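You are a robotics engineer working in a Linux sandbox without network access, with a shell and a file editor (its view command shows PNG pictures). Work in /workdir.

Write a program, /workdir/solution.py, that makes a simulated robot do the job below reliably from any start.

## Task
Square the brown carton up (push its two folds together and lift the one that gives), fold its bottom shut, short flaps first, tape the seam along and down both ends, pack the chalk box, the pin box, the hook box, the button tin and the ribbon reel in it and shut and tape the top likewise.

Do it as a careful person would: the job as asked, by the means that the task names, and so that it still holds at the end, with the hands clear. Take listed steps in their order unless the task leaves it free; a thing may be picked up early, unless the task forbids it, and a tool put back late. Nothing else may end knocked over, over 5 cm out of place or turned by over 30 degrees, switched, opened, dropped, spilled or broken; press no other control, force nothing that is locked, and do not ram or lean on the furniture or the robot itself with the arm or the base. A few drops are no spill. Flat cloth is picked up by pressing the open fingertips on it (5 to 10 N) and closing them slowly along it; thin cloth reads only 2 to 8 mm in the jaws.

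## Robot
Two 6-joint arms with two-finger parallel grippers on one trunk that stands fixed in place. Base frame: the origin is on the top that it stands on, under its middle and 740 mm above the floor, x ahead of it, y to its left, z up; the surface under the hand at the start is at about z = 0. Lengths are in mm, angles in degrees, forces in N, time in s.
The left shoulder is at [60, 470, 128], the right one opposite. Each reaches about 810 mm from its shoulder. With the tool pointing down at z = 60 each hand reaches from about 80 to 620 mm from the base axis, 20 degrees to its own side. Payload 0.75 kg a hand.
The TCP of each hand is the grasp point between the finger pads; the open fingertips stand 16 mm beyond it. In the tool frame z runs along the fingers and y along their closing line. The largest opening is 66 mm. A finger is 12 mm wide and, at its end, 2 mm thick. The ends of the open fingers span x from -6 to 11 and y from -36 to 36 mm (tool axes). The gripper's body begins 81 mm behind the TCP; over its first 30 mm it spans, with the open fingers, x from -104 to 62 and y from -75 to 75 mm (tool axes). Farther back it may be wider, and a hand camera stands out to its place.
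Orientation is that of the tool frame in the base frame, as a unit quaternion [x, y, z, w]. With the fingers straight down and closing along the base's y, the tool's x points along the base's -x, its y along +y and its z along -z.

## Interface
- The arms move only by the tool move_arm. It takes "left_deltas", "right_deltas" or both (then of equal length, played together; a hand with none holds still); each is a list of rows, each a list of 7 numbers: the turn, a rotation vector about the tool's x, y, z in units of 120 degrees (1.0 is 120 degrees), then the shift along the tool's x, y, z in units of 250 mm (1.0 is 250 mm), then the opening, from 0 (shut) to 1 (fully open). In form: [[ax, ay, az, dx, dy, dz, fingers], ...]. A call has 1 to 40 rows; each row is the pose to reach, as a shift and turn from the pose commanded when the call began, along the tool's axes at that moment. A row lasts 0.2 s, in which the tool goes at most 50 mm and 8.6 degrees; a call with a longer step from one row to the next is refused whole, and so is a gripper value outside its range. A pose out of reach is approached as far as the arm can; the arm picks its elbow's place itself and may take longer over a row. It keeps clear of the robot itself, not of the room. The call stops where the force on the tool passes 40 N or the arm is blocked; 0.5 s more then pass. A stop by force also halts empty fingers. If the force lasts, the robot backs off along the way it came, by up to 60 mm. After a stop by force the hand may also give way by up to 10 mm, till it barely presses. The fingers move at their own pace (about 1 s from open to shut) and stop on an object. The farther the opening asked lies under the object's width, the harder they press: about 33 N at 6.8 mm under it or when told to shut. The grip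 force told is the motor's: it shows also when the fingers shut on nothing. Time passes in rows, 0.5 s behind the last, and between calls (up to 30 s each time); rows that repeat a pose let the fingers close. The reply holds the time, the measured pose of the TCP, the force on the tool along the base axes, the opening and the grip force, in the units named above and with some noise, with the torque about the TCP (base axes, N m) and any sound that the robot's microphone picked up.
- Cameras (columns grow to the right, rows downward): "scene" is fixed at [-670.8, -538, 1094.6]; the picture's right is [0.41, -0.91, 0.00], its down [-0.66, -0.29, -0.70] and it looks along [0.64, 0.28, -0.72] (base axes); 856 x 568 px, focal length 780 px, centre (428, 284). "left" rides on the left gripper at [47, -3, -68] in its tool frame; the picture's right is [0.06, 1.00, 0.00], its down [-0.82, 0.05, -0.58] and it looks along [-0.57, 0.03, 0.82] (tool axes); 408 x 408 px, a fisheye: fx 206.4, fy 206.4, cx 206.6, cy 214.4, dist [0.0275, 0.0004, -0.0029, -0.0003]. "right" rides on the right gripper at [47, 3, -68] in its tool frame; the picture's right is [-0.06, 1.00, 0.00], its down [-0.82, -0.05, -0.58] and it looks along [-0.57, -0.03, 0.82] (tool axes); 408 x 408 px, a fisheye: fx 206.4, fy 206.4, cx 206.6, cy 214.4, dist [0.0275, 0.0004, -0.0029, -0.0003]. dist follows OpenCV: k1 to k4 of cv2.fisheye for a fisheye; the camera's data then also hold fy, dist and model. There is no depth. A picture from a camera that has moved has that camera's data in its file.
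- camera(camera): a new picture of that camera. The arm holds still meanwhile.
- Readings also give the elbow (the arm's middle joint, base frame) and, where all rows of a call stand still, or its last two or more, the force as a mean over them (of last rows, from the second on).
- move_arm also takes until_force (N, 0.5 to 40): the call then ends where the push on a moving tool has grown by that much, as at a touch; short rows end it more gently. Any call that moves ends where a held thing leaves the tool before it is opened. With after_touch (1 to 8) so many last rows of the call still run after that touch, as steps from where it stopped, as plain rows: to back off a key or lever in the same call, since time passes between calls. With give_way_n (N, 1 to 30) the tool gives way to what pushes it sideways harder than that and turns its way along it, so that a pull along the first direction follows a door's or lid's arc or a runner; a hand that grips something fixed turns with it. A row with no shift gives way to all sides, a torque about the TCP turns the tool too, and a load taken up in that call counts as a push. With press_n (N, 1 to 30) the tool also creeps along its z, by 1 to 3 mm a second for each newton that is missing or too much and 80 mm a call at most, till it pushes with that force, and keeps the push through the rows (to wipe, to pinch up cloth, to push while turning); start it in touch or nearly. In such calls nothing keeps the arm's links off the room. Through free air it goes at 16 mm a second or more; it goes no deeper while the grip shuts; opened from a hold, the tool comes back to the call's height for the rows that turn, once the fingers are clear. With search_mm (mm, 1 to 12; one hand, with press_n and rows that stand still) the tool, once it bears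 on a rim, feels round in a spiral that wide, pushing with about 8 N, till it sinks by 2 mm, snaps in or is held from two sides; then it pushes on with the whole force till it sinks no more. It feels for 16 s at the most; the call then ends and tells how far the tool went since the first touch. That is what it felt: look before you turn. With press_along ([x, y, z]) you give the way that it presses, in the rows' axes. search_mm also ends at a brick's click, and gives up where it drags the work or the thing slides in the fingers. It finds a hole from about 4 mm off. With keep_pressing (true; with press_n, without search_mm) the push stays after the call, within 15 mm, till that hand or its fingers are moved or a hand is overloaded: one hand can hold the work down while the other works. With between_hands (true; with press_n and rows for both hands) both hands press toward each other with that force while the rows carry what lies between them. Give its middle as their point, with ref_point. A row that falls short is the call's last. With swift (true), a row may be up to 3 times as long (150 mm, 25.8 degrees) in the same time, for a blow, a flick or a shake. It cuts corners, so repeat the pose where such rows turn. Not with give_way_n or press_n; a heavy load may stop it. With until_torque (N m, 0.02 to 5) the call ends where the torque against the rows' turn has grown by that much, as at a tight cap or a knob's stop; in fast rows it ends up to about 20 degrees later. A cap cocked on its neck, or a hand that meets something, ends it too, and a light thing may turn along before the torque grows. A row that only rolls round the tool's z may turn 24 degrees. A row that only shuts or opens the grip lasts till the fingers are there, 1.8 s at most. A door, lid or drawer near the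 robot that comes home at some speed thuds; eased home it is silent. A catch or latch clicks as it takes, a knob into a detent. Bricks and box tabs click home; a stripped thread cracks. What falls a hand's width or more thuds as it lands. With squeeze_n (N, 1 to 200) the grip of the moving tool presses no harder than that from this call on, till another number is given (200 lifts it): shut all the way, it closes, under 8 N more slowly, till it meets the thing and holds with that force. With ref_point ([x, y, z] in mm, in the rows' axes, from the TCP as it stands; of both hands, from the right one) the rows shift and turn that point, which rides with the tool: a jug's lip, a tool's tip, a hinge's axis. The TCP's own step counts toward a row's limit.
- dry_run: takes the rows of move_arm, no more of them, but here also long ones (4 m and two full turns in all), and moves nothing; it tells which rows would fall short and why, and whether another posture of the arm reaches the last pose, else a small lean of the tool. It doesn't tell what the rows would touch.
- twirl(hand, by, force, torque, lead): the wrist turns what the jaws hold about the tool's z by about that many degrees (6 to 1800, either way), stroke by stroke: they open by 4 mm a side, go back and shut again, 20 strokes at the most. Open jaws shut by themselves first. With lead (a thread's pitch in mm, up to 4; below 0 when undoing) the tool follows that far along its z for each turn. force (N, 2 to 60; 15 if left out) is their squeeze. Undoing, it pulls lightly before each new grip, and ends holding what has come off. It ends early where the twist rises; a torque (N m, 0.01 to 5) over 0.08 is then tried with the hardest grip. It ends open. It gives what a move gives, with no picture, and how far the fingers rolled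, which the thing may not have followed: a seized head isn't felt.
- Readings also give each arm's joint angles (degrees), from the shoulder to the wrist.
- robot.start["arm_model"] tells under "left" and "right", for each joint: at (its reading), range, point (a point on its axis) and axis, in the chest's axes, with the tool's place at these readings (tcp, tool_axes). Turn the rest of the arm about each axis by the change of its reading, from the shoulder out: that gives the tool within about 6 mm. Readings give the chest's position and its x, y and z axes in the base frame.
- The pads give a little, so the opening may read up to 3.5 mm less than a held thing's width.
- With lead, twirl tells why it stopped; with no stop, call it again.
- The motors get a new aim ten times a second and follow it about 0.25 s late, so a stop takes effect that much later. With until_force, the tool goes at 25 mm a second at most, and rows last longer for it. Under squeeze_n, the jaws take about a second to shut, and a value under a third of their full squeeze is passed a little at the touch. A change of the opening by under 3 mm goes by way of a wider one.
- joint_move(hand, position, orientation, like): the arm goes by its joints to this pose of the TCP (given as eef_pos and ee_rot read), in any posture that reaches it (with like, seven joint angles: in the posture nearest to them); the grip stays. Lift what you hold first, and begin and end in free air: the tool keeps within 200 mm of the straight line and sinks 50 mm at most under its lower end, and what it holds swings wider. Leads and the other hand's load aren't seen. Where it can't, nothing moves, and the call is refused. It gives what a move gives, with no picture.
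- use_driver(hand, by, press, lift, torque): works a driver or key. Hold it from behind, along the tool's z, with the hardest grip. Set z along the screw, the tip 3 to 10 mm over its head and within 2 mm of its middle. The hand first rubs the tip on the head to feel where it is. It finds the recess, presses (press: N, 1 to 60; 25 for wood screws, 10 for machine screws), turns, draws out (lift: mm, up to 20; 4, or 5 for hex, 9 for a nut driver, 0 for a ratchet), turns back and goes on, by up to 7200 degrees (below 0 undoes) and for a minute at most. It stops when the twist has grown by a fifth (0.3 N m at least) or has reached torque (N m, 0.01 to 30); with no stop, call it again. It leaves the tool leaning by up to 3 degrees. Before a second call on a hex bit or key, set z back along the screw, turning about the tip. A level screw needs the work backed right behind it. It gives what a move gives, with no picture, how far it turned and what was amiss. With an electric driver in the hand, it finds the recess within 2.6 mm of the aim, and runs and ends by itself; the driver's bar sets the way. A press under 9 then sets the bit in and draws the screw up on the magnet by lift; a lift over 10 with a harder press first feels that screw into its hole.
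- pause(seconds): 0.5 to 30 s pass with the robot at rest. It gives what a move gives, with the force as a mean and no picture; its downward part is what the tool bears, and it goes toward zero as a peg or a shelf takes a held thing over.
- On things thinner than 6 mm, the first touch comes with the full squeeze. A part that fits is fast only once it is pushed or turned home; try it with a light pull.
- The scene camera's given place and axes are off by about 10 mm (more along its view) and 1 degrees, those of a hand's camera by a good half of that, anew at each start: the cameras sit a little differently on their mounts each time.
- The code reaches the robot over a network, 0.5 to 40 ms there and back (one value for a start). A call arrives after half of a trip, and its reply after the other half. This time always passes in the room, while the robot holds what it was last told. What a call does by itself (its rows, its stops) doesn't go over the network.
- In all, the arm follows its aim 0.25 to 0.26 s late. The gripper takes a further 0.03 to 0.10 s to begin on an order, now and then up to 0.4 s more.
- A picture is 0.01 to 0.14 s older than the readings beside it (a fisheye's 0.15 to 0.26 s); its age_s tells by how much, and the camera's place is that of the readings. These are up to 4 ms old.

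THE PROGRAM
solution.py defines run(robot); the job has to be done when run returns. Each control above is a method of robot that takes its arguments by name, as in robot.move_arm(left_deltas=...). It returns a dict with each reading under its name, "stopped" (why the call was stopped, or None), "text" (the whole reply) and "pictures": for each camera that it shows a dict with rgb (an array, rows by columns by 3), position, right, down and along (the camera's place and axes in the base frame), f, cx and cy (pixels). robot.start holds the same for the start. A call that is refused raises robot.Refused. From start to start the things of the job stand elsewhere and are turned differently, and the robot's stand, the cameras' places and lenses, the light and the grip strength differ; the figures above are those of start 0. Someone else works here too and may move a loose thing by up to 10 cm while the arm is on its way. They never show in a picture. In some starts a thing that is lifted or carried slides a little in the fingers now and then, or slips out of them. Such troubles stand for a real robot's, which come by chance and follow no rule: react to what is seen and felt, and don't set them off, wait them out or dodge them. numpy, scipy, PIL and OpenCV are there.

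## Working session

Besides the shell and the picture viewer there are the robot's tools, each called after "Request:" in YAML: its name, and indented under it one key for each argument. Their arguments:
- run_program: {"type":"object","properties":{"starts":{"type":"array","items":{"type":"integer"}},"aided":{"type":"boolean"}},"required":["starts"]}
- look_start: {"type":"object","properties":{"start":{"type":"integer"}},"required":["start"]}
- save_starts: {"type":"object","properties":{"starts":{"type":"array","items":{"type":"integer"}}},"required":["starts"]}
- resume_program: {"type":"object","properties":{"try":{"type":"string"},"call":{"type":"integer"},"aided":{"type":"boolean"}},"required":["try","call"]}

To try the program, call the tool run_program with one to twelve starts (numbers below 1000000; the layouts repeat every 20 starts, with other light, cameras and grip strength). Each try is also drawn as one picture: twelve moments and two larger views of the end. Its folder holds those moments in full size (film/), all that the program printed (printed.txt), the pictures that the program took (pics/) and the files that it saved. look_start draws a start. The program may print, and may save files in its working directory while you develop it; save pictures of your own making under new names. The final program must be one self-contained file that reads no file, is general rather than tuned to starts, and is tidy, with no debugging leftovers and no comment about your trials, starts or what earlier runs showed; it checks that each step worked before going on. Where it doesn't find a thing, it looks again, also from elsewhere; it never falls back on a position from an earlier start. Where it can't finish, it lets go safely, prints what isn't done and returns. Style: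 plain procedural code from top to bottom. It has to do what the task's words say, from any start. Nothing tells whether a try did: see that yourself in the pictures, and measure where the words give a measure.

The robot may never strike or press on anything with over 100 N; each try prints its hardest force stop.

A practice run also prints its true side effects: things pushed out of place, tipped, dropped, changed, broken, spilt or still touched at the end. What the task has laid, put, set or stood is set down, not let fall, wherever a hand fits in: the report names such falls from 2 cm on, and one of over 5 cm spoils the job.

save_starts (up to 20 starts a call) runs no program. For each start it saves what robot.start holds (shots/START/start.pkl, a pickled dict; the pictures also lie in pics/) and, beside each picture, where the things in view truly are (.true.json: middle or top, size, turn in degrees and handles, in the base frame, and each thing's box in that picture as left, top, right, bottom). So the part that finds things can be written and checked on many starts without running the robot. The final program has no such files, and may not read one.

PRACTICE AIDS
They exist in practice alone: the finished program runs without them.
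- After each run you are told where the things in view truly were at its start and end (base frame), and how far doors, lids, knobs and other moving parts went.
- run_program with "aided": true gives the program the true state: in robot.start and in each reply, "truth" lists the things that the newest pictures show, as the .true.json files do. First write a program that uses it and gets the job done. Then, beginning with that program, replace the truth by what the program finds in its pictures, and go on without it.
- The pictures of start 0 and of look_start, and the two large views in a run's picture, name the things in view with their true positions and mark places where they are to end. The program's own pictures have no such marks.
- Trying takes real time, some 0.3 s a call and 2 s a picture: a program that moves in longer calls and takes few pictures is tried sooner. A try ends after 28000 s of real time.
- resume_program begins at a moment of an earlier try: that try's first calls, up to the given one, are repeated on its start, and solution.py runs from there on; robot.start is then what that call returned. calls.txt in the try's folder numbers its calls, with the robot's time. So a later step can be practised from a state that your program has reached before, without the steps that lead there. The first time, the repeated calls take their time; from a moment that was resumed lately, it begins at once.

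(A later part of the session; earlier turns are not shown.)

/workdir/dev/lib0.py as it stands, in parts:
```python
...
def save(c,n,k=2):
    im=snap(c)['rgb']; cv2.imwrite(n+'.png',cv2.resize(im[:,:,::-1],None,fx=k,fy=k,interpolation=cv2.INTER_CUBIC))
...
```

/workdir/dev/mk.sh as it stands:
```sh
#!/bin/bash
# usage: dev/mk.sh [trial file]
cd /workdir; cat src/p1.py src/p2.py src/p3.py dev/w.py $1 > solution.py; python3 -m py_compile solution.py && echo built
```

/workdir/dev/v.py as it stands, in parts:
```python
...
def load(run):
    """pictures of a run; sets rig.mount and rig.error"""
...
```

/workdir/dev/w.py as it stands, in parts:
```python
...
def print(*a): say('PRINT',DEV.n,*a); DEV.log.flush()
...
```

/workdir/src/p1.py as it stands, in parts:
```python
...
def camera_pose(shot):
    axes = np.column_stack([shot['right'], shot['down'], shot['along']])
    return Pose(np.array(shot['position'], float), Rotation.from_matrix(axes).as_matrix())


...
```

View /workdir/dev/tmp_077_ends.png

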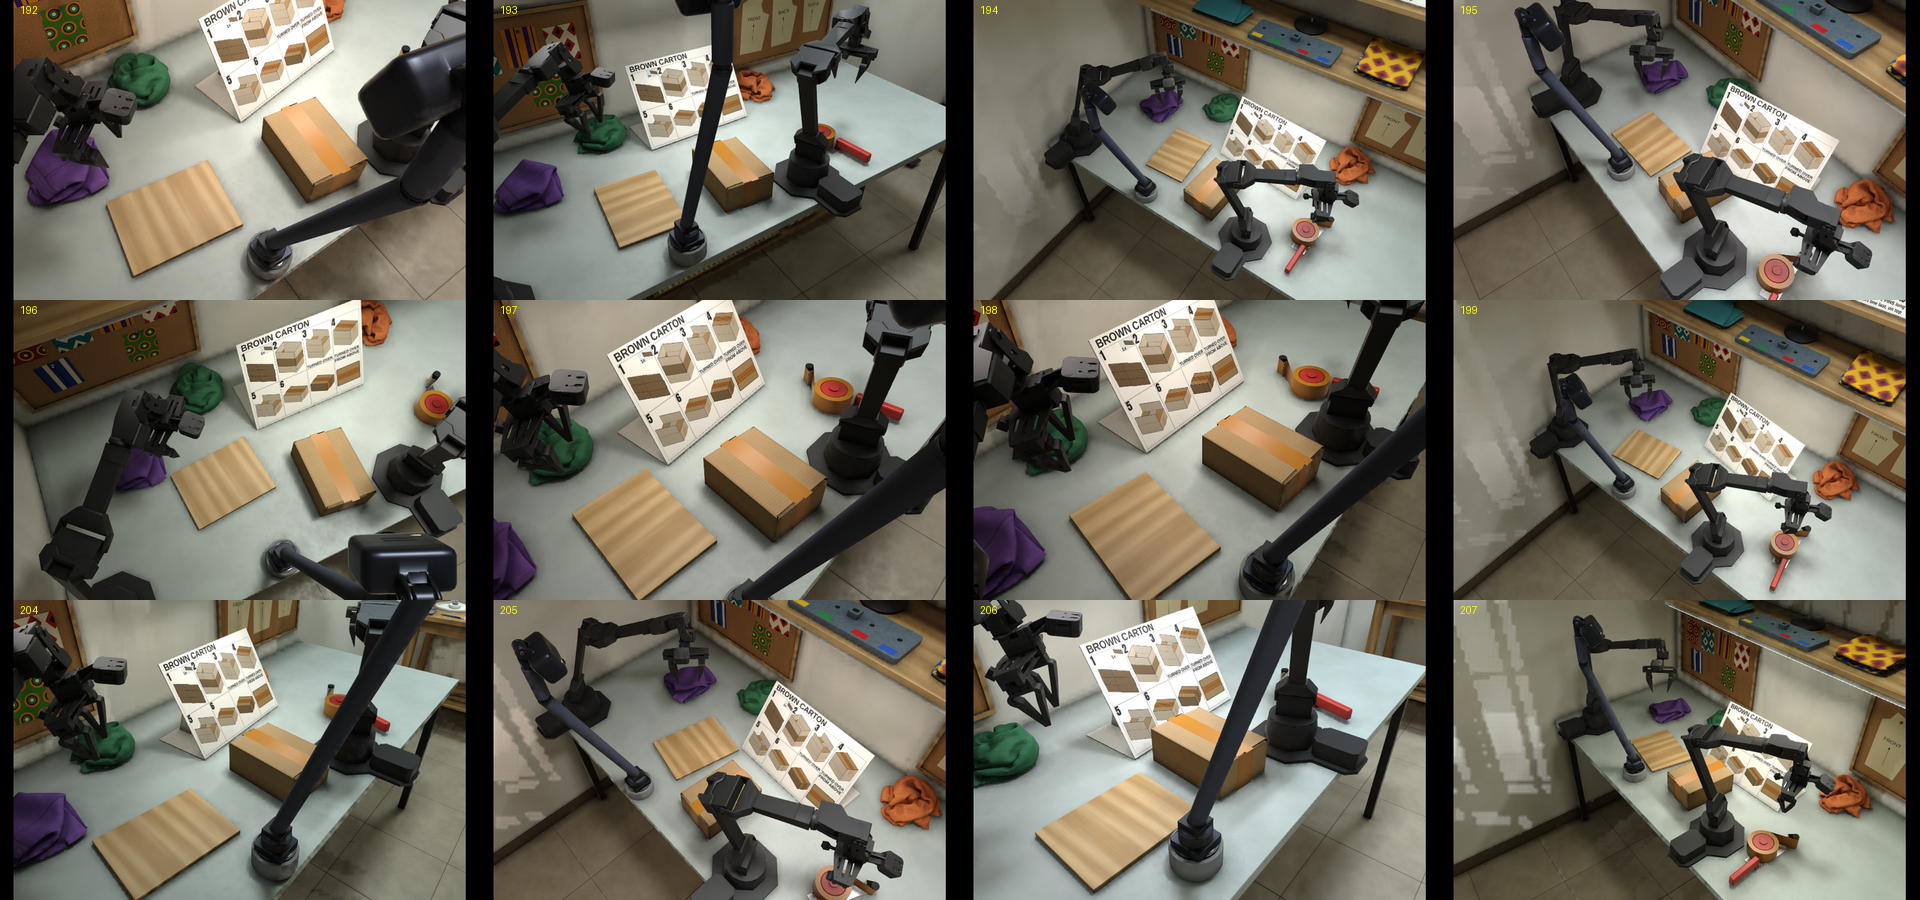

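```bash
cd /workdir; cat > dev/ver.py <<'E'
"""ver.py RUN : montage of bottom seam, contents, top seam from an unaided run's pictures"""
import sys,json,glob,numpy as np
from PIL import Image, ImageDraw
def proj(j,p):
    r=np.array([j['right'],j['down'],j['along']])@(np.array(p,float)-j['position']); s=np.hypot(*r[:2]); a=np.arctan2(s,r[2])
    return np.array([j['cx'],j['cy']])+j['f']*r[:2]/s*a*(1+0.0275*a*a)
def crop(f,j,p,h,S=240):
    c=proj(j,p); return Image.open(f.replace('.json','.png')).convert('RGB').crop((c[0]-h,c[1]-h,c[0]+h,c[1]+h)).resize((S,S),Image.LANCZOS)
ds=sorted(glob.glob(f'runs/{sys.argv[1]}*')); o=Image.new('RGB',(8*240,6*240))
for i,d in enumerate(ds):
    P=[(f,json.load(open(f))) for f in sorted(glob.glob(d+'/pics/*t.json'),key=lambda f:int(f.split('/')[-1].split('_')[0]))]
    ends=[k for k,(f,j) in enumerate(P) if k>45 and 'right' in f and j['position'][0]<-20 and j['position'][1]>-300]
    after=[next(k for k in range(e,len(P)) if 'left' in P[k][0]) for e in ends]
    ins=[k for k,(f,j) in enumerate(P) if k>45 and 'left' in f and abs(j['position'][2]-268)<14 and j['position'][1]<90 and j['along'][1]<-0.6]
    tiles=[crop(*P[after[0]],(200,-20,150),100),crop(*P[ins[-1]],(200,-20,40),90),crop(*P[after[-1]],(200,-20,80),100),crop(*P[after[-1]+1],(200,-20,80),100)]
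    for t,im in enumerate(tiles): o.paste(im,(((i%2)*4+t)*240,(i//2)*240))
    ImageDraw.Draw(o).text(((i%2)*960+4,(i//2)*240+4),f'{d[-3:]} tapings {len(ends)} ins {len(ins)}',fill=(255,255,0))
o.save(f'dev/tmp_{sys.argv[1]}_ver.png')
E
python3 dev/ver.py 077
```

```text
(no output)
```

View /workdir/dev/tmp_077_ver.png

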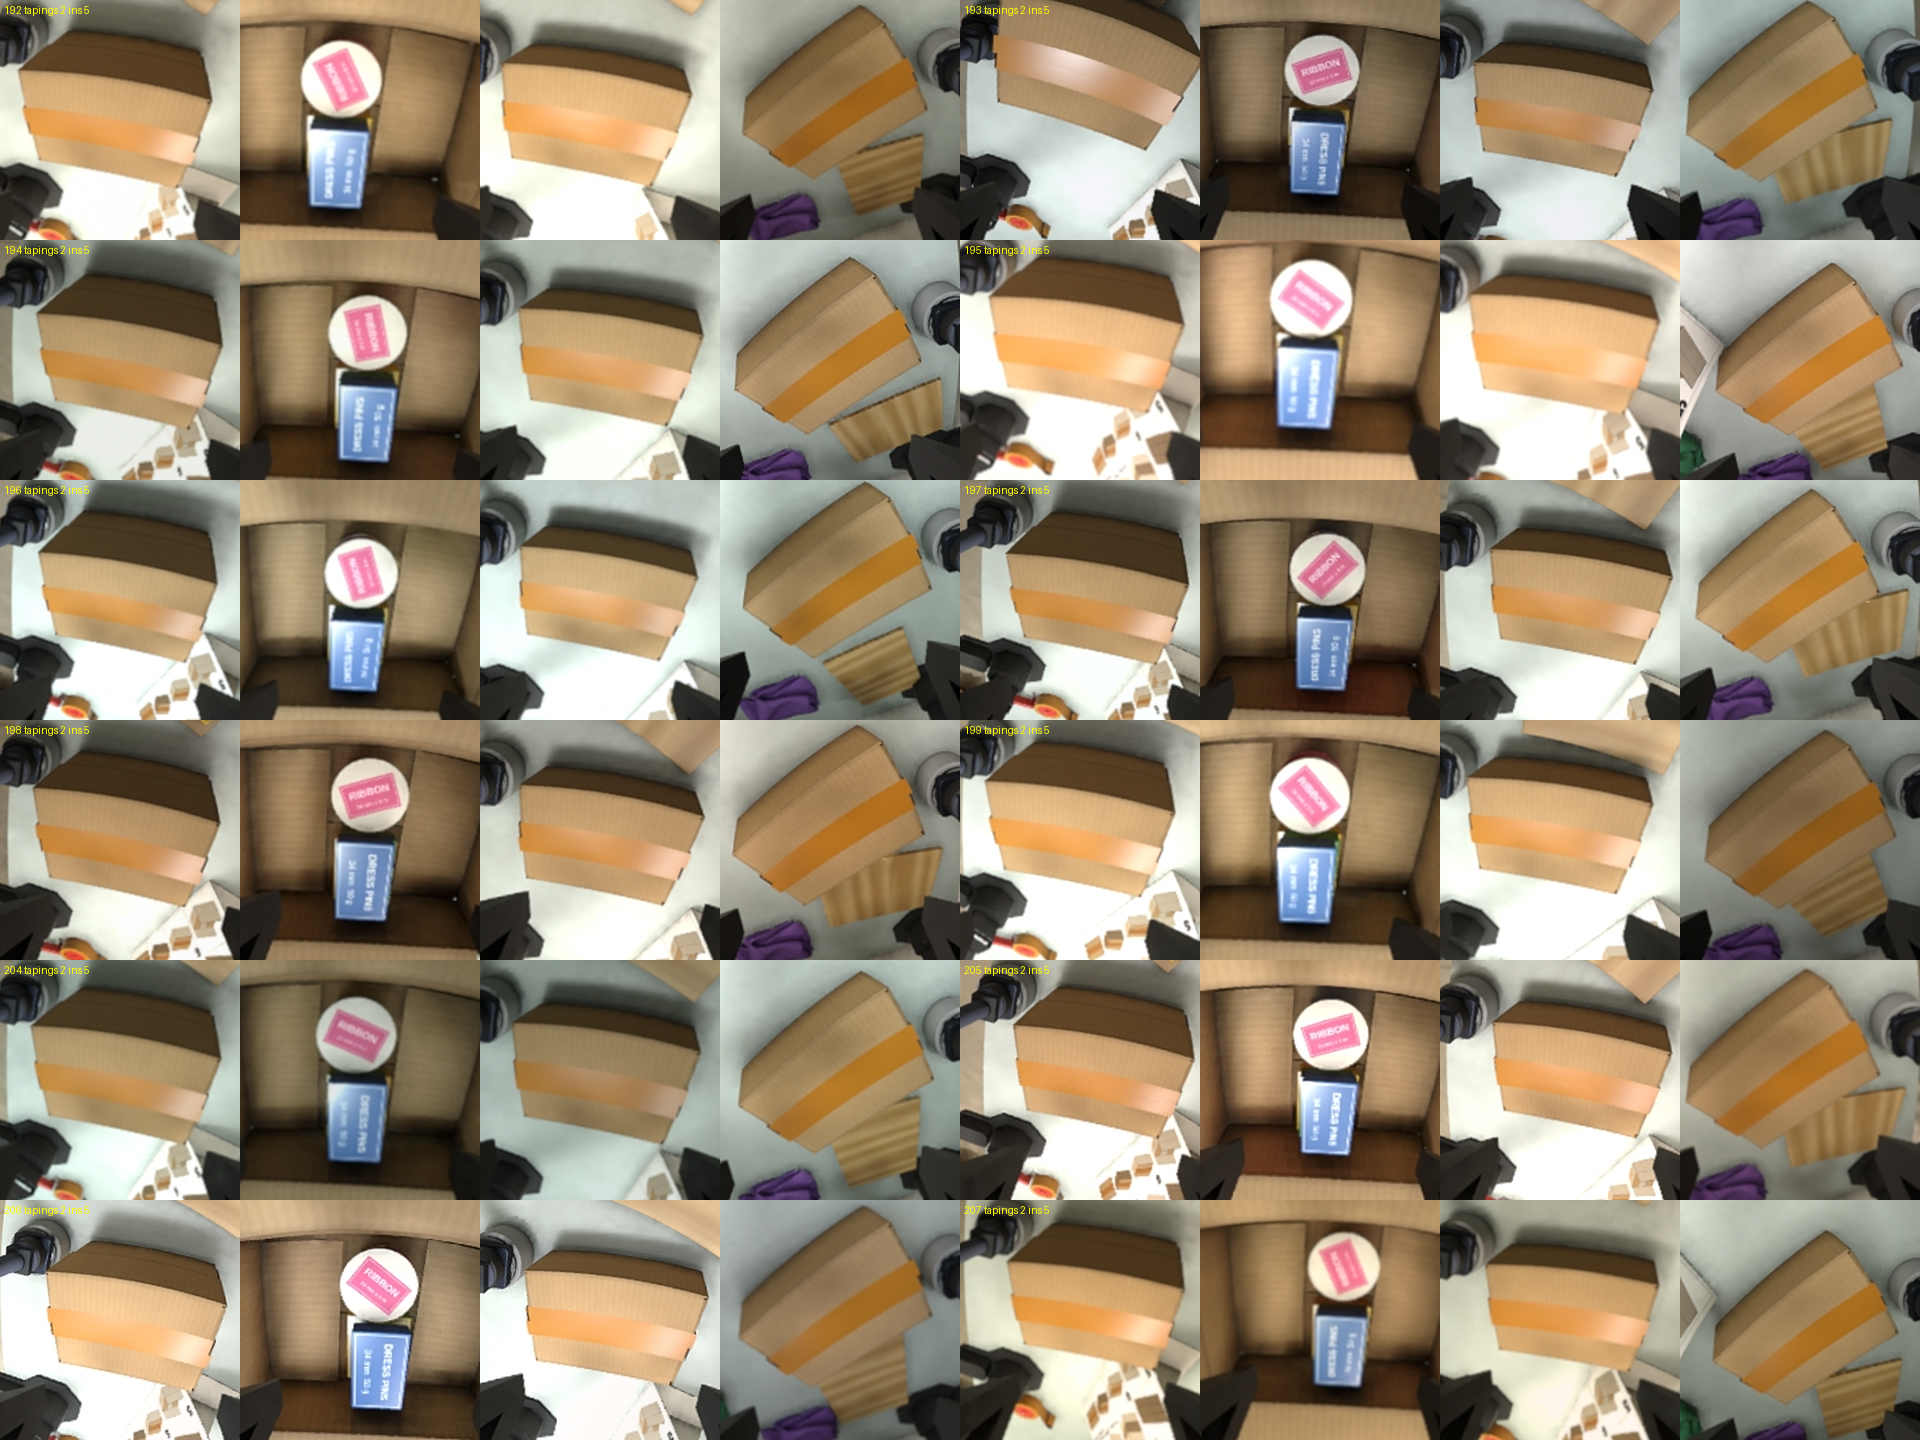

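```bash
cd /workdir; cat > dev/ver2.py <<'E'
import sys,json,glob,numpy as np
from PIL import Image, ImageDraw
exec(open('dev/ver.py').read().split('ds=sorted')[0].split('"""')[2])
ds=sorted(glob.glob(f'runs/{sys.argv[1]}*')); S=128; o=Image.new('RGB',(10*S,6*S))
for i,d in enumerate(ds):
    P=[(f,json.load(open(f))) for f in sorted(glob.glob(d+'/pics/*t.json'),key=lambda f:int(f.split('/')[-1].split('_')[0]))]
    ins=[k for k,(f,j) in enumerate(P) if k>45 and 'left' in f and abs(j['position'][2]-268)<14 and j['position'][1]<90 and j['along'][1]<-0.6]
    for t,k in enumerate(ins[-5:]): o.paste(crop(*P[k],(200,-20,35),75,S),(((i%2)*5+t)*S,(i//2)*S))
    ImageDraw.Draw(o).text(((i%2)*5*S+4,(i//2)*S+4),d[-3:],fill=(255,255,0))
o.save(f'dev/tmp_{sys.argv[1]}_ins.png')
E
python3 dev/ver2.py 077; python3 - <<'E'
from PIL import Image, ImageDraw, ImageEnhance
import glob
# near end in the last film frame; centres read off the montage of end views (480 px wide tiles)
C={192:(338,185),193:(265,197),194:(235,205),195:(238,205),196:(352,200),197:(322,215),198:(338,195),199:(235,205),204:(300,190),205:(218,218),206:(280,172),207:(238,200)}
o=Image.new('RGB',(4*330,3*330))
for i,(s,(x,y)) in enumerate(C.items()):
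    im=Image.open(sorted(glob.glob(f'runs/077_start{s}/film/*.png'))[-1]).convert('RGB'); x,y=x*4/3,y*4/3; h=48
    t=im.crop((x-h,y-h,x+h,y+h)).resize((330,330),Image.LANCZOS); t=ImageEnhance.Color(ImageEnhance.Brightness(t).enhance(1.5)).enhance(1.3)
    ImageDraw.Draw(t).text((4,4),str(s),fill=(255,0,255)); o.paste(t,((i%4)*330,(i//4)*330))
o.save('dev/tmp_077_near.png')
E
```

```text
(no output)
```

View /workdir/dev/tmp_077_ins.png

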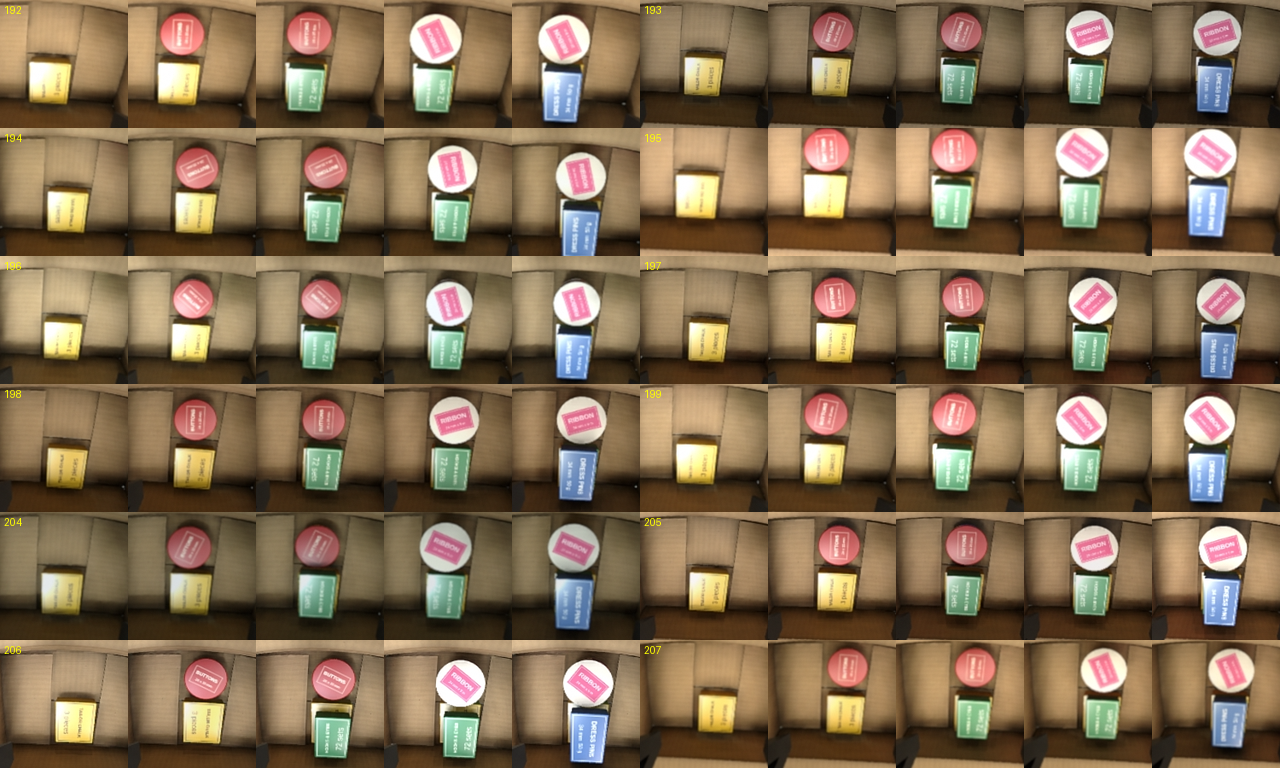

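View /workdir/dev/tmp_077_near.png

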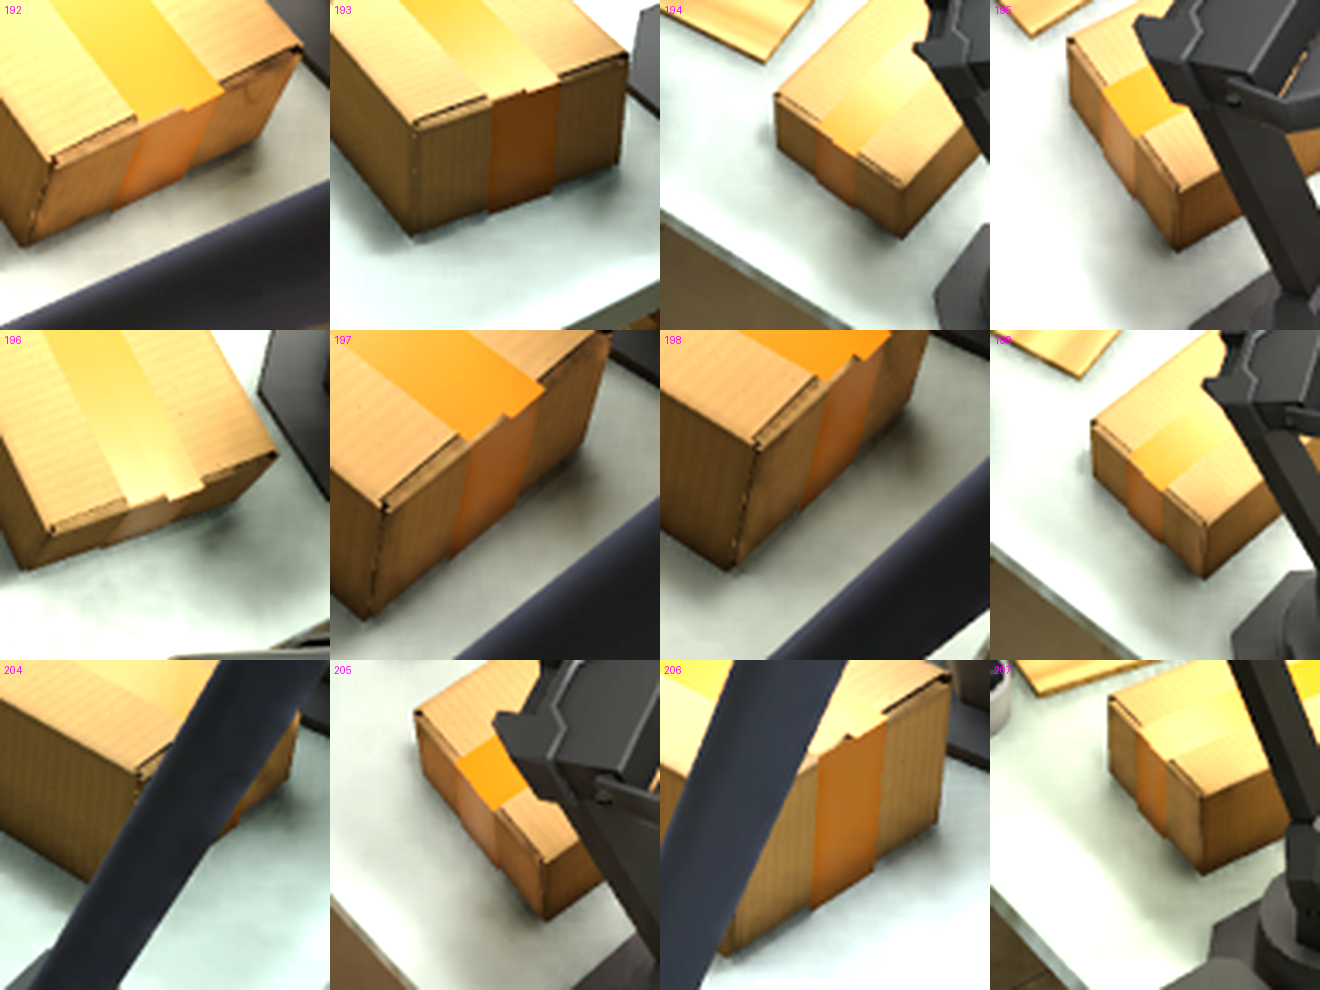

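```bash
cd /workdir; for s in 193 199 204 205 206; do echo "== $s"; grep -vE '^[0-9]+ [0-9.]+ s (move_arm|camera|pause|dry_run)$' runs/077_start$s/calls.txt | cut -c1-200 | head -30; done; python3 - <<'E'
import json,glob,numpy as np
for s in (193,199,204,205,206):
    print(s,end=': ')
    for f in sorted(glob.glob(f'runs/077_start{s}/pics/*t.json'),key=lambda f:int(f.split('/')[-1].split('_')[0]))[22:]:
        j=json.load(open(f)); n=f.split('/')[-1][:-5].replace('_left','L').replace('_right','R')
        if s in(193,199) and 'L' in n: continue
        if s in(193,199) and j['position'][1]>-260: continue
        if s==204 and ('R' in n or not 380<int(n[:-1])<760): continue
        if s in (205,206) and int(n[:-1])>200: continue
        print(n,','.join(str(int(x)) for x in j['position']),end=' | ')
    print()
E
```

```text
== 193
== 199
== 204
== 205
== 206
193: 073R 93,-330,380 | 091R 81,-263,375 | 294R 134,-637,334 | 309R 122,-626,336 | 319R 82,-669,248 | 324R 223,-334,505 | 390R 130,-638,336 | 392R 75,-657,329 | 394R 173,-620,330 | 397R 44,-670,321 | 399R 106,-648,333 | 404R 295,-299,337 | 406R 327,-347,330 | 409R 270,-260,330 | 411R 347,-376,322 | 430R 127,-634,339 | 722R 133,-640,335 | 733R 81,-666,247 | 737R 209,-342,438 | 823R 126,-448,377 | 852R 131,-639,338 | 
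199: 091R 88,-327,380 | 109R 60,-264,377 | 293R 139,-637,332 | 308R 136,-634,335 | 310R 97,-703,335 | 321R 114,-748,252 | 325R 215,-333,505 | 686R 135,-634,332 | 696R 132,-726,255 | 701R 205,-335,441 | 781R 123,-440,376 | 808R 140,-637,339 | 
204: 429L 189,198,429 | 441L 196,170,380 | 444L 196,170,381 | 456L 200,172,367 | 460L 204,254,363 | 462L 336,314,334 | 464L 159,277,176 | 477L 194,265,367 | 479L 328,324,339 | 481L 159,276,178 | 493L 197,268,368 | 496L 330,325,338 | 498L 129,189,304 | 500L 239,222,277 | 504L 144,263,125 | 526L 181,50,270 | 528L 198,263,367 | 530L 331,323,339 | 532L 155,282,178 | 545L 195,224,368 | 547L 321,293,339 | 550L 206,276,293 | 552L 304,344,264 | 556L 147,265,118 | 578L 180,53,269 | 580L 195,228,366 | 582L 317,304,338 | 584L 148,247,175 | 596L 196,253,366 | 598L 317,331,340 | 600L 237,237,304 | 603L 342,303,273 | 607L 231,169,125 | 621L 198,246,365 | 623L 319,320,338 | 625L 237,241,303 | 627L 341,307,271 | 632L 231,171,123 | 653L 182,57,266 | 655L 197,251,362 | 657L 318,329,335 | 659L 148,248,298 | 662L 262,274,271 | 666L 208,249,123 | 687L 181,48,268 | 689L 196,240,367 | 692L 316,320,341 | 694L 270,323,305 | 696L 360,410,270 | 700L 249,268,125 | 721L 181,55,269 | 724L 192,180,375 | 755L 197,180,373 | 
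205: 039L 213,141,369 | 041L 330,226,332 | 044L 280,126,345 | 046L 415,148,306 | 049L 268,51,171 | 075L 147,224,371 | 078L 273,278,347 | 080R 93,-326,377 | 096R 95,-253,375 | 117R 106,-94,374 | 119R 142,-194,376 | 139R 101,-96,377 | 184R 84,-143,432 | 192R 23,-252,446 | 
206: 039L 212,140,370 | 041L 328,227,334 | 044L 208,106,358 | 046L 334,143,313 | 049L 124,13,180 | 074L 214,264,370 | 076L 347,330,345 | 079R 92,-327,381 | 096R 45,-260,378 | 121R 107,-98,377 | 167R 89,-144,437 | 175R 28,-254,447 | 189L 186,190,427 | 190R 184,-235,433 | 192L 186,190,428 | 193R 184,-236,433 | 
```

```bash
cd /workdir; python3 - <<'E'
from PIL import Image, ImageDraw
L=[(193,'294_right'),(193,'309_right'),(193,'390_right'),(193,'404_right'),(193,'411_right'),(193,'430_right'),
   (199,'293_right'),(199,'310_right'),(199,'808_right'),(204,'607_left'),(204,'621_left'),(204,'632_left')]
o=Image.new('RGB',(6*320,2*320))
for i,(s,n) in enumerate(L):
    t=Image.open(f'runs/077_start{s}/pics/{n}.png').convert('RGB').resize((320,320),Image.LANCZOS); ImageDraw.Draw(t).text((4,4),f'{s} {n}',fill=(255,255,0)); o.paste(t,((i%6)*320,(i//6)*320))
o.save('dev/tmp_077_slips.png')
E
ls runs/077_start206/pics | grep png | sed 's/.png//; s/_left/L/; s/_right/R/' | tr '\n' ' ' | cut -c180-; echo; ls runs/077_start205/pics | grep png | sed 's/.png//; s/_left/L/; s/_right/R/' | tr '\n' ' ' | cut -c180-; ls runs/077_start20[456]/film
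```

```text
 189L 190R 192L 193R 205L 206R 236L 237R 271L 278R 281R 296R 311R 320R 335R 346R 350R 360R 376R 391R 398R 403R 430L 431R 443L 444R 446L 447R 457L 458R 462L 464L 466L 478L 480L 482L 484L 489L 498R 511L 513L 515L 517L 527L 529L 531L 545L 547L 549L 551L 555L 565R 577L 579L 581L 583L 586L 590L 599R 611L 613L 615L 617L 620L 624L 633R 645L 648L 650L 652L 654L 658L 667R 680L 682L 683R 709L 710R 741L 749R 751R 765R 775R 780R 785R 798R 814R 820R 827R 857L 858R 868R 870L 872L 874L 894L 896L 898R 

 184R 192R 206L 207R 209L 210R 222L 223R 250L 251R 283L 290R 293R 303R 308R 310R 323R 339R 347R 352R 378L 379R 391L 392R 394L 395R 405L 406R 410L 412L 414L 416L 420L 430R 442L 444L 446L 448L 450L 455L 464R 478L 480L 482L 484L 486L 490L 500R 512L 514L 516L 519L 521L 525L 534R 547L 549L 551L 553L 563L 565L 568L 581L 583L 585L 587L 591L 601R 613L 615L 616R 643L 644R 674L 681R 683R 694R 698R 700R 713R 730R 736R 742R 772L 773R 782R 784L 786L 788L 810L 812L 814R 
runs/077_start204/film:
00_0s.png
01_56s.png
02_91s.png
03_147s.png
04_246s.png
05_339s.png
06_533s.png
07_703s.png
08_866s.png
09_1074s.png
10_1261s.png
11_1489s.png

runs/077_start205/film:
00_0s.png
01_39s.png
02_90s.png
03_131s.png
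04_189s.png
05_317s.png
06_464s.png
07_711s.png
08_834s.png
09_981s.png
10_1207s.png
11_1350s.png

runs/077_start206/film:
00_0s.png
01_39s.png
02_93s.png
03_134s.png
04_211s.png
05_337s.png
06_479s.png
07_748s.png
08_876s.png
09_1025s.png
10_1264s.png
11_1453s.png
```

View /workdir/dev/tmp_077_slips.png

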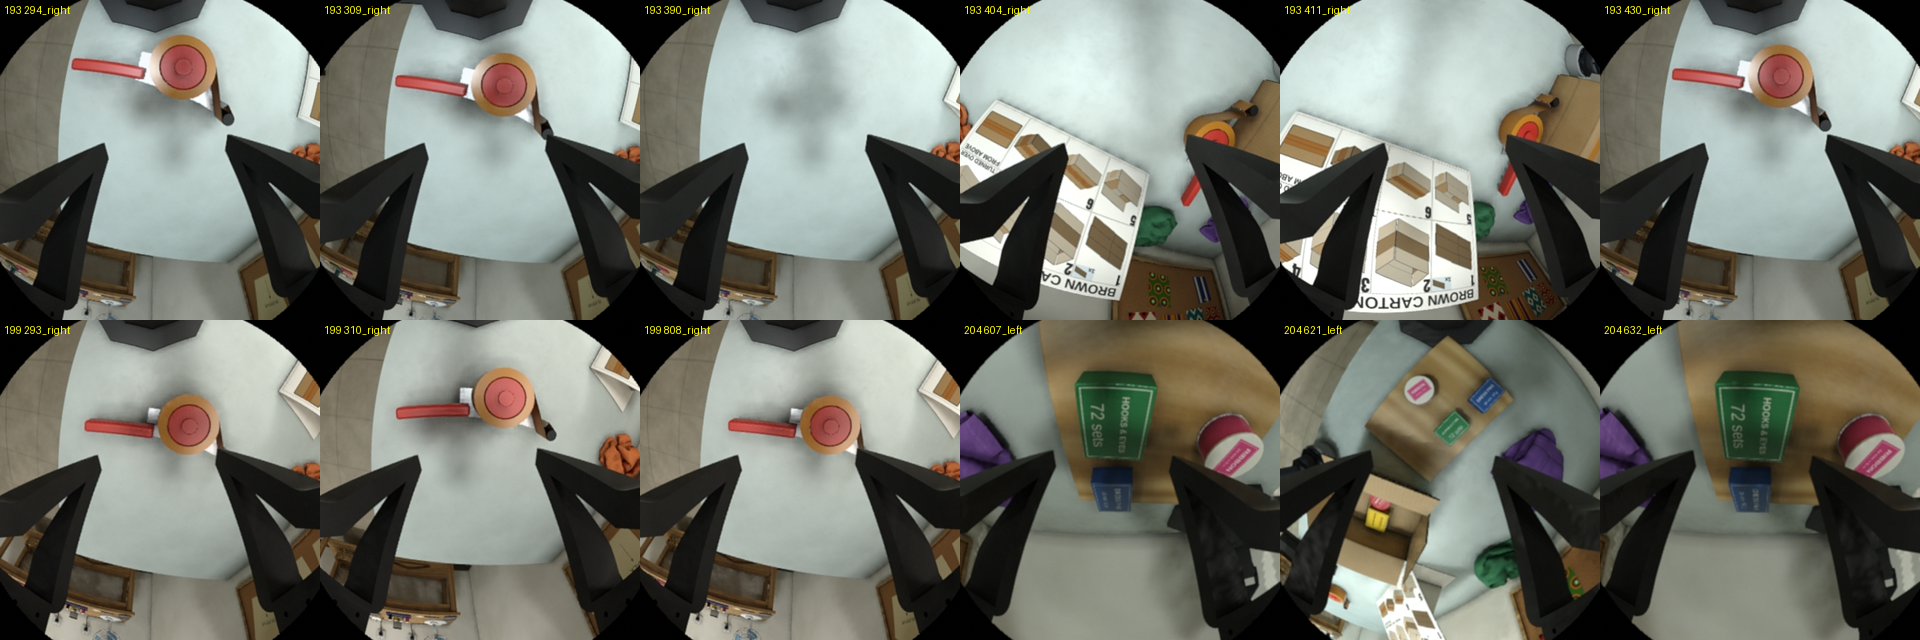

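```bash
cd /workdir; cp solution.py dev/final_v12.py; dev/mk.sh
```

```text
built
```

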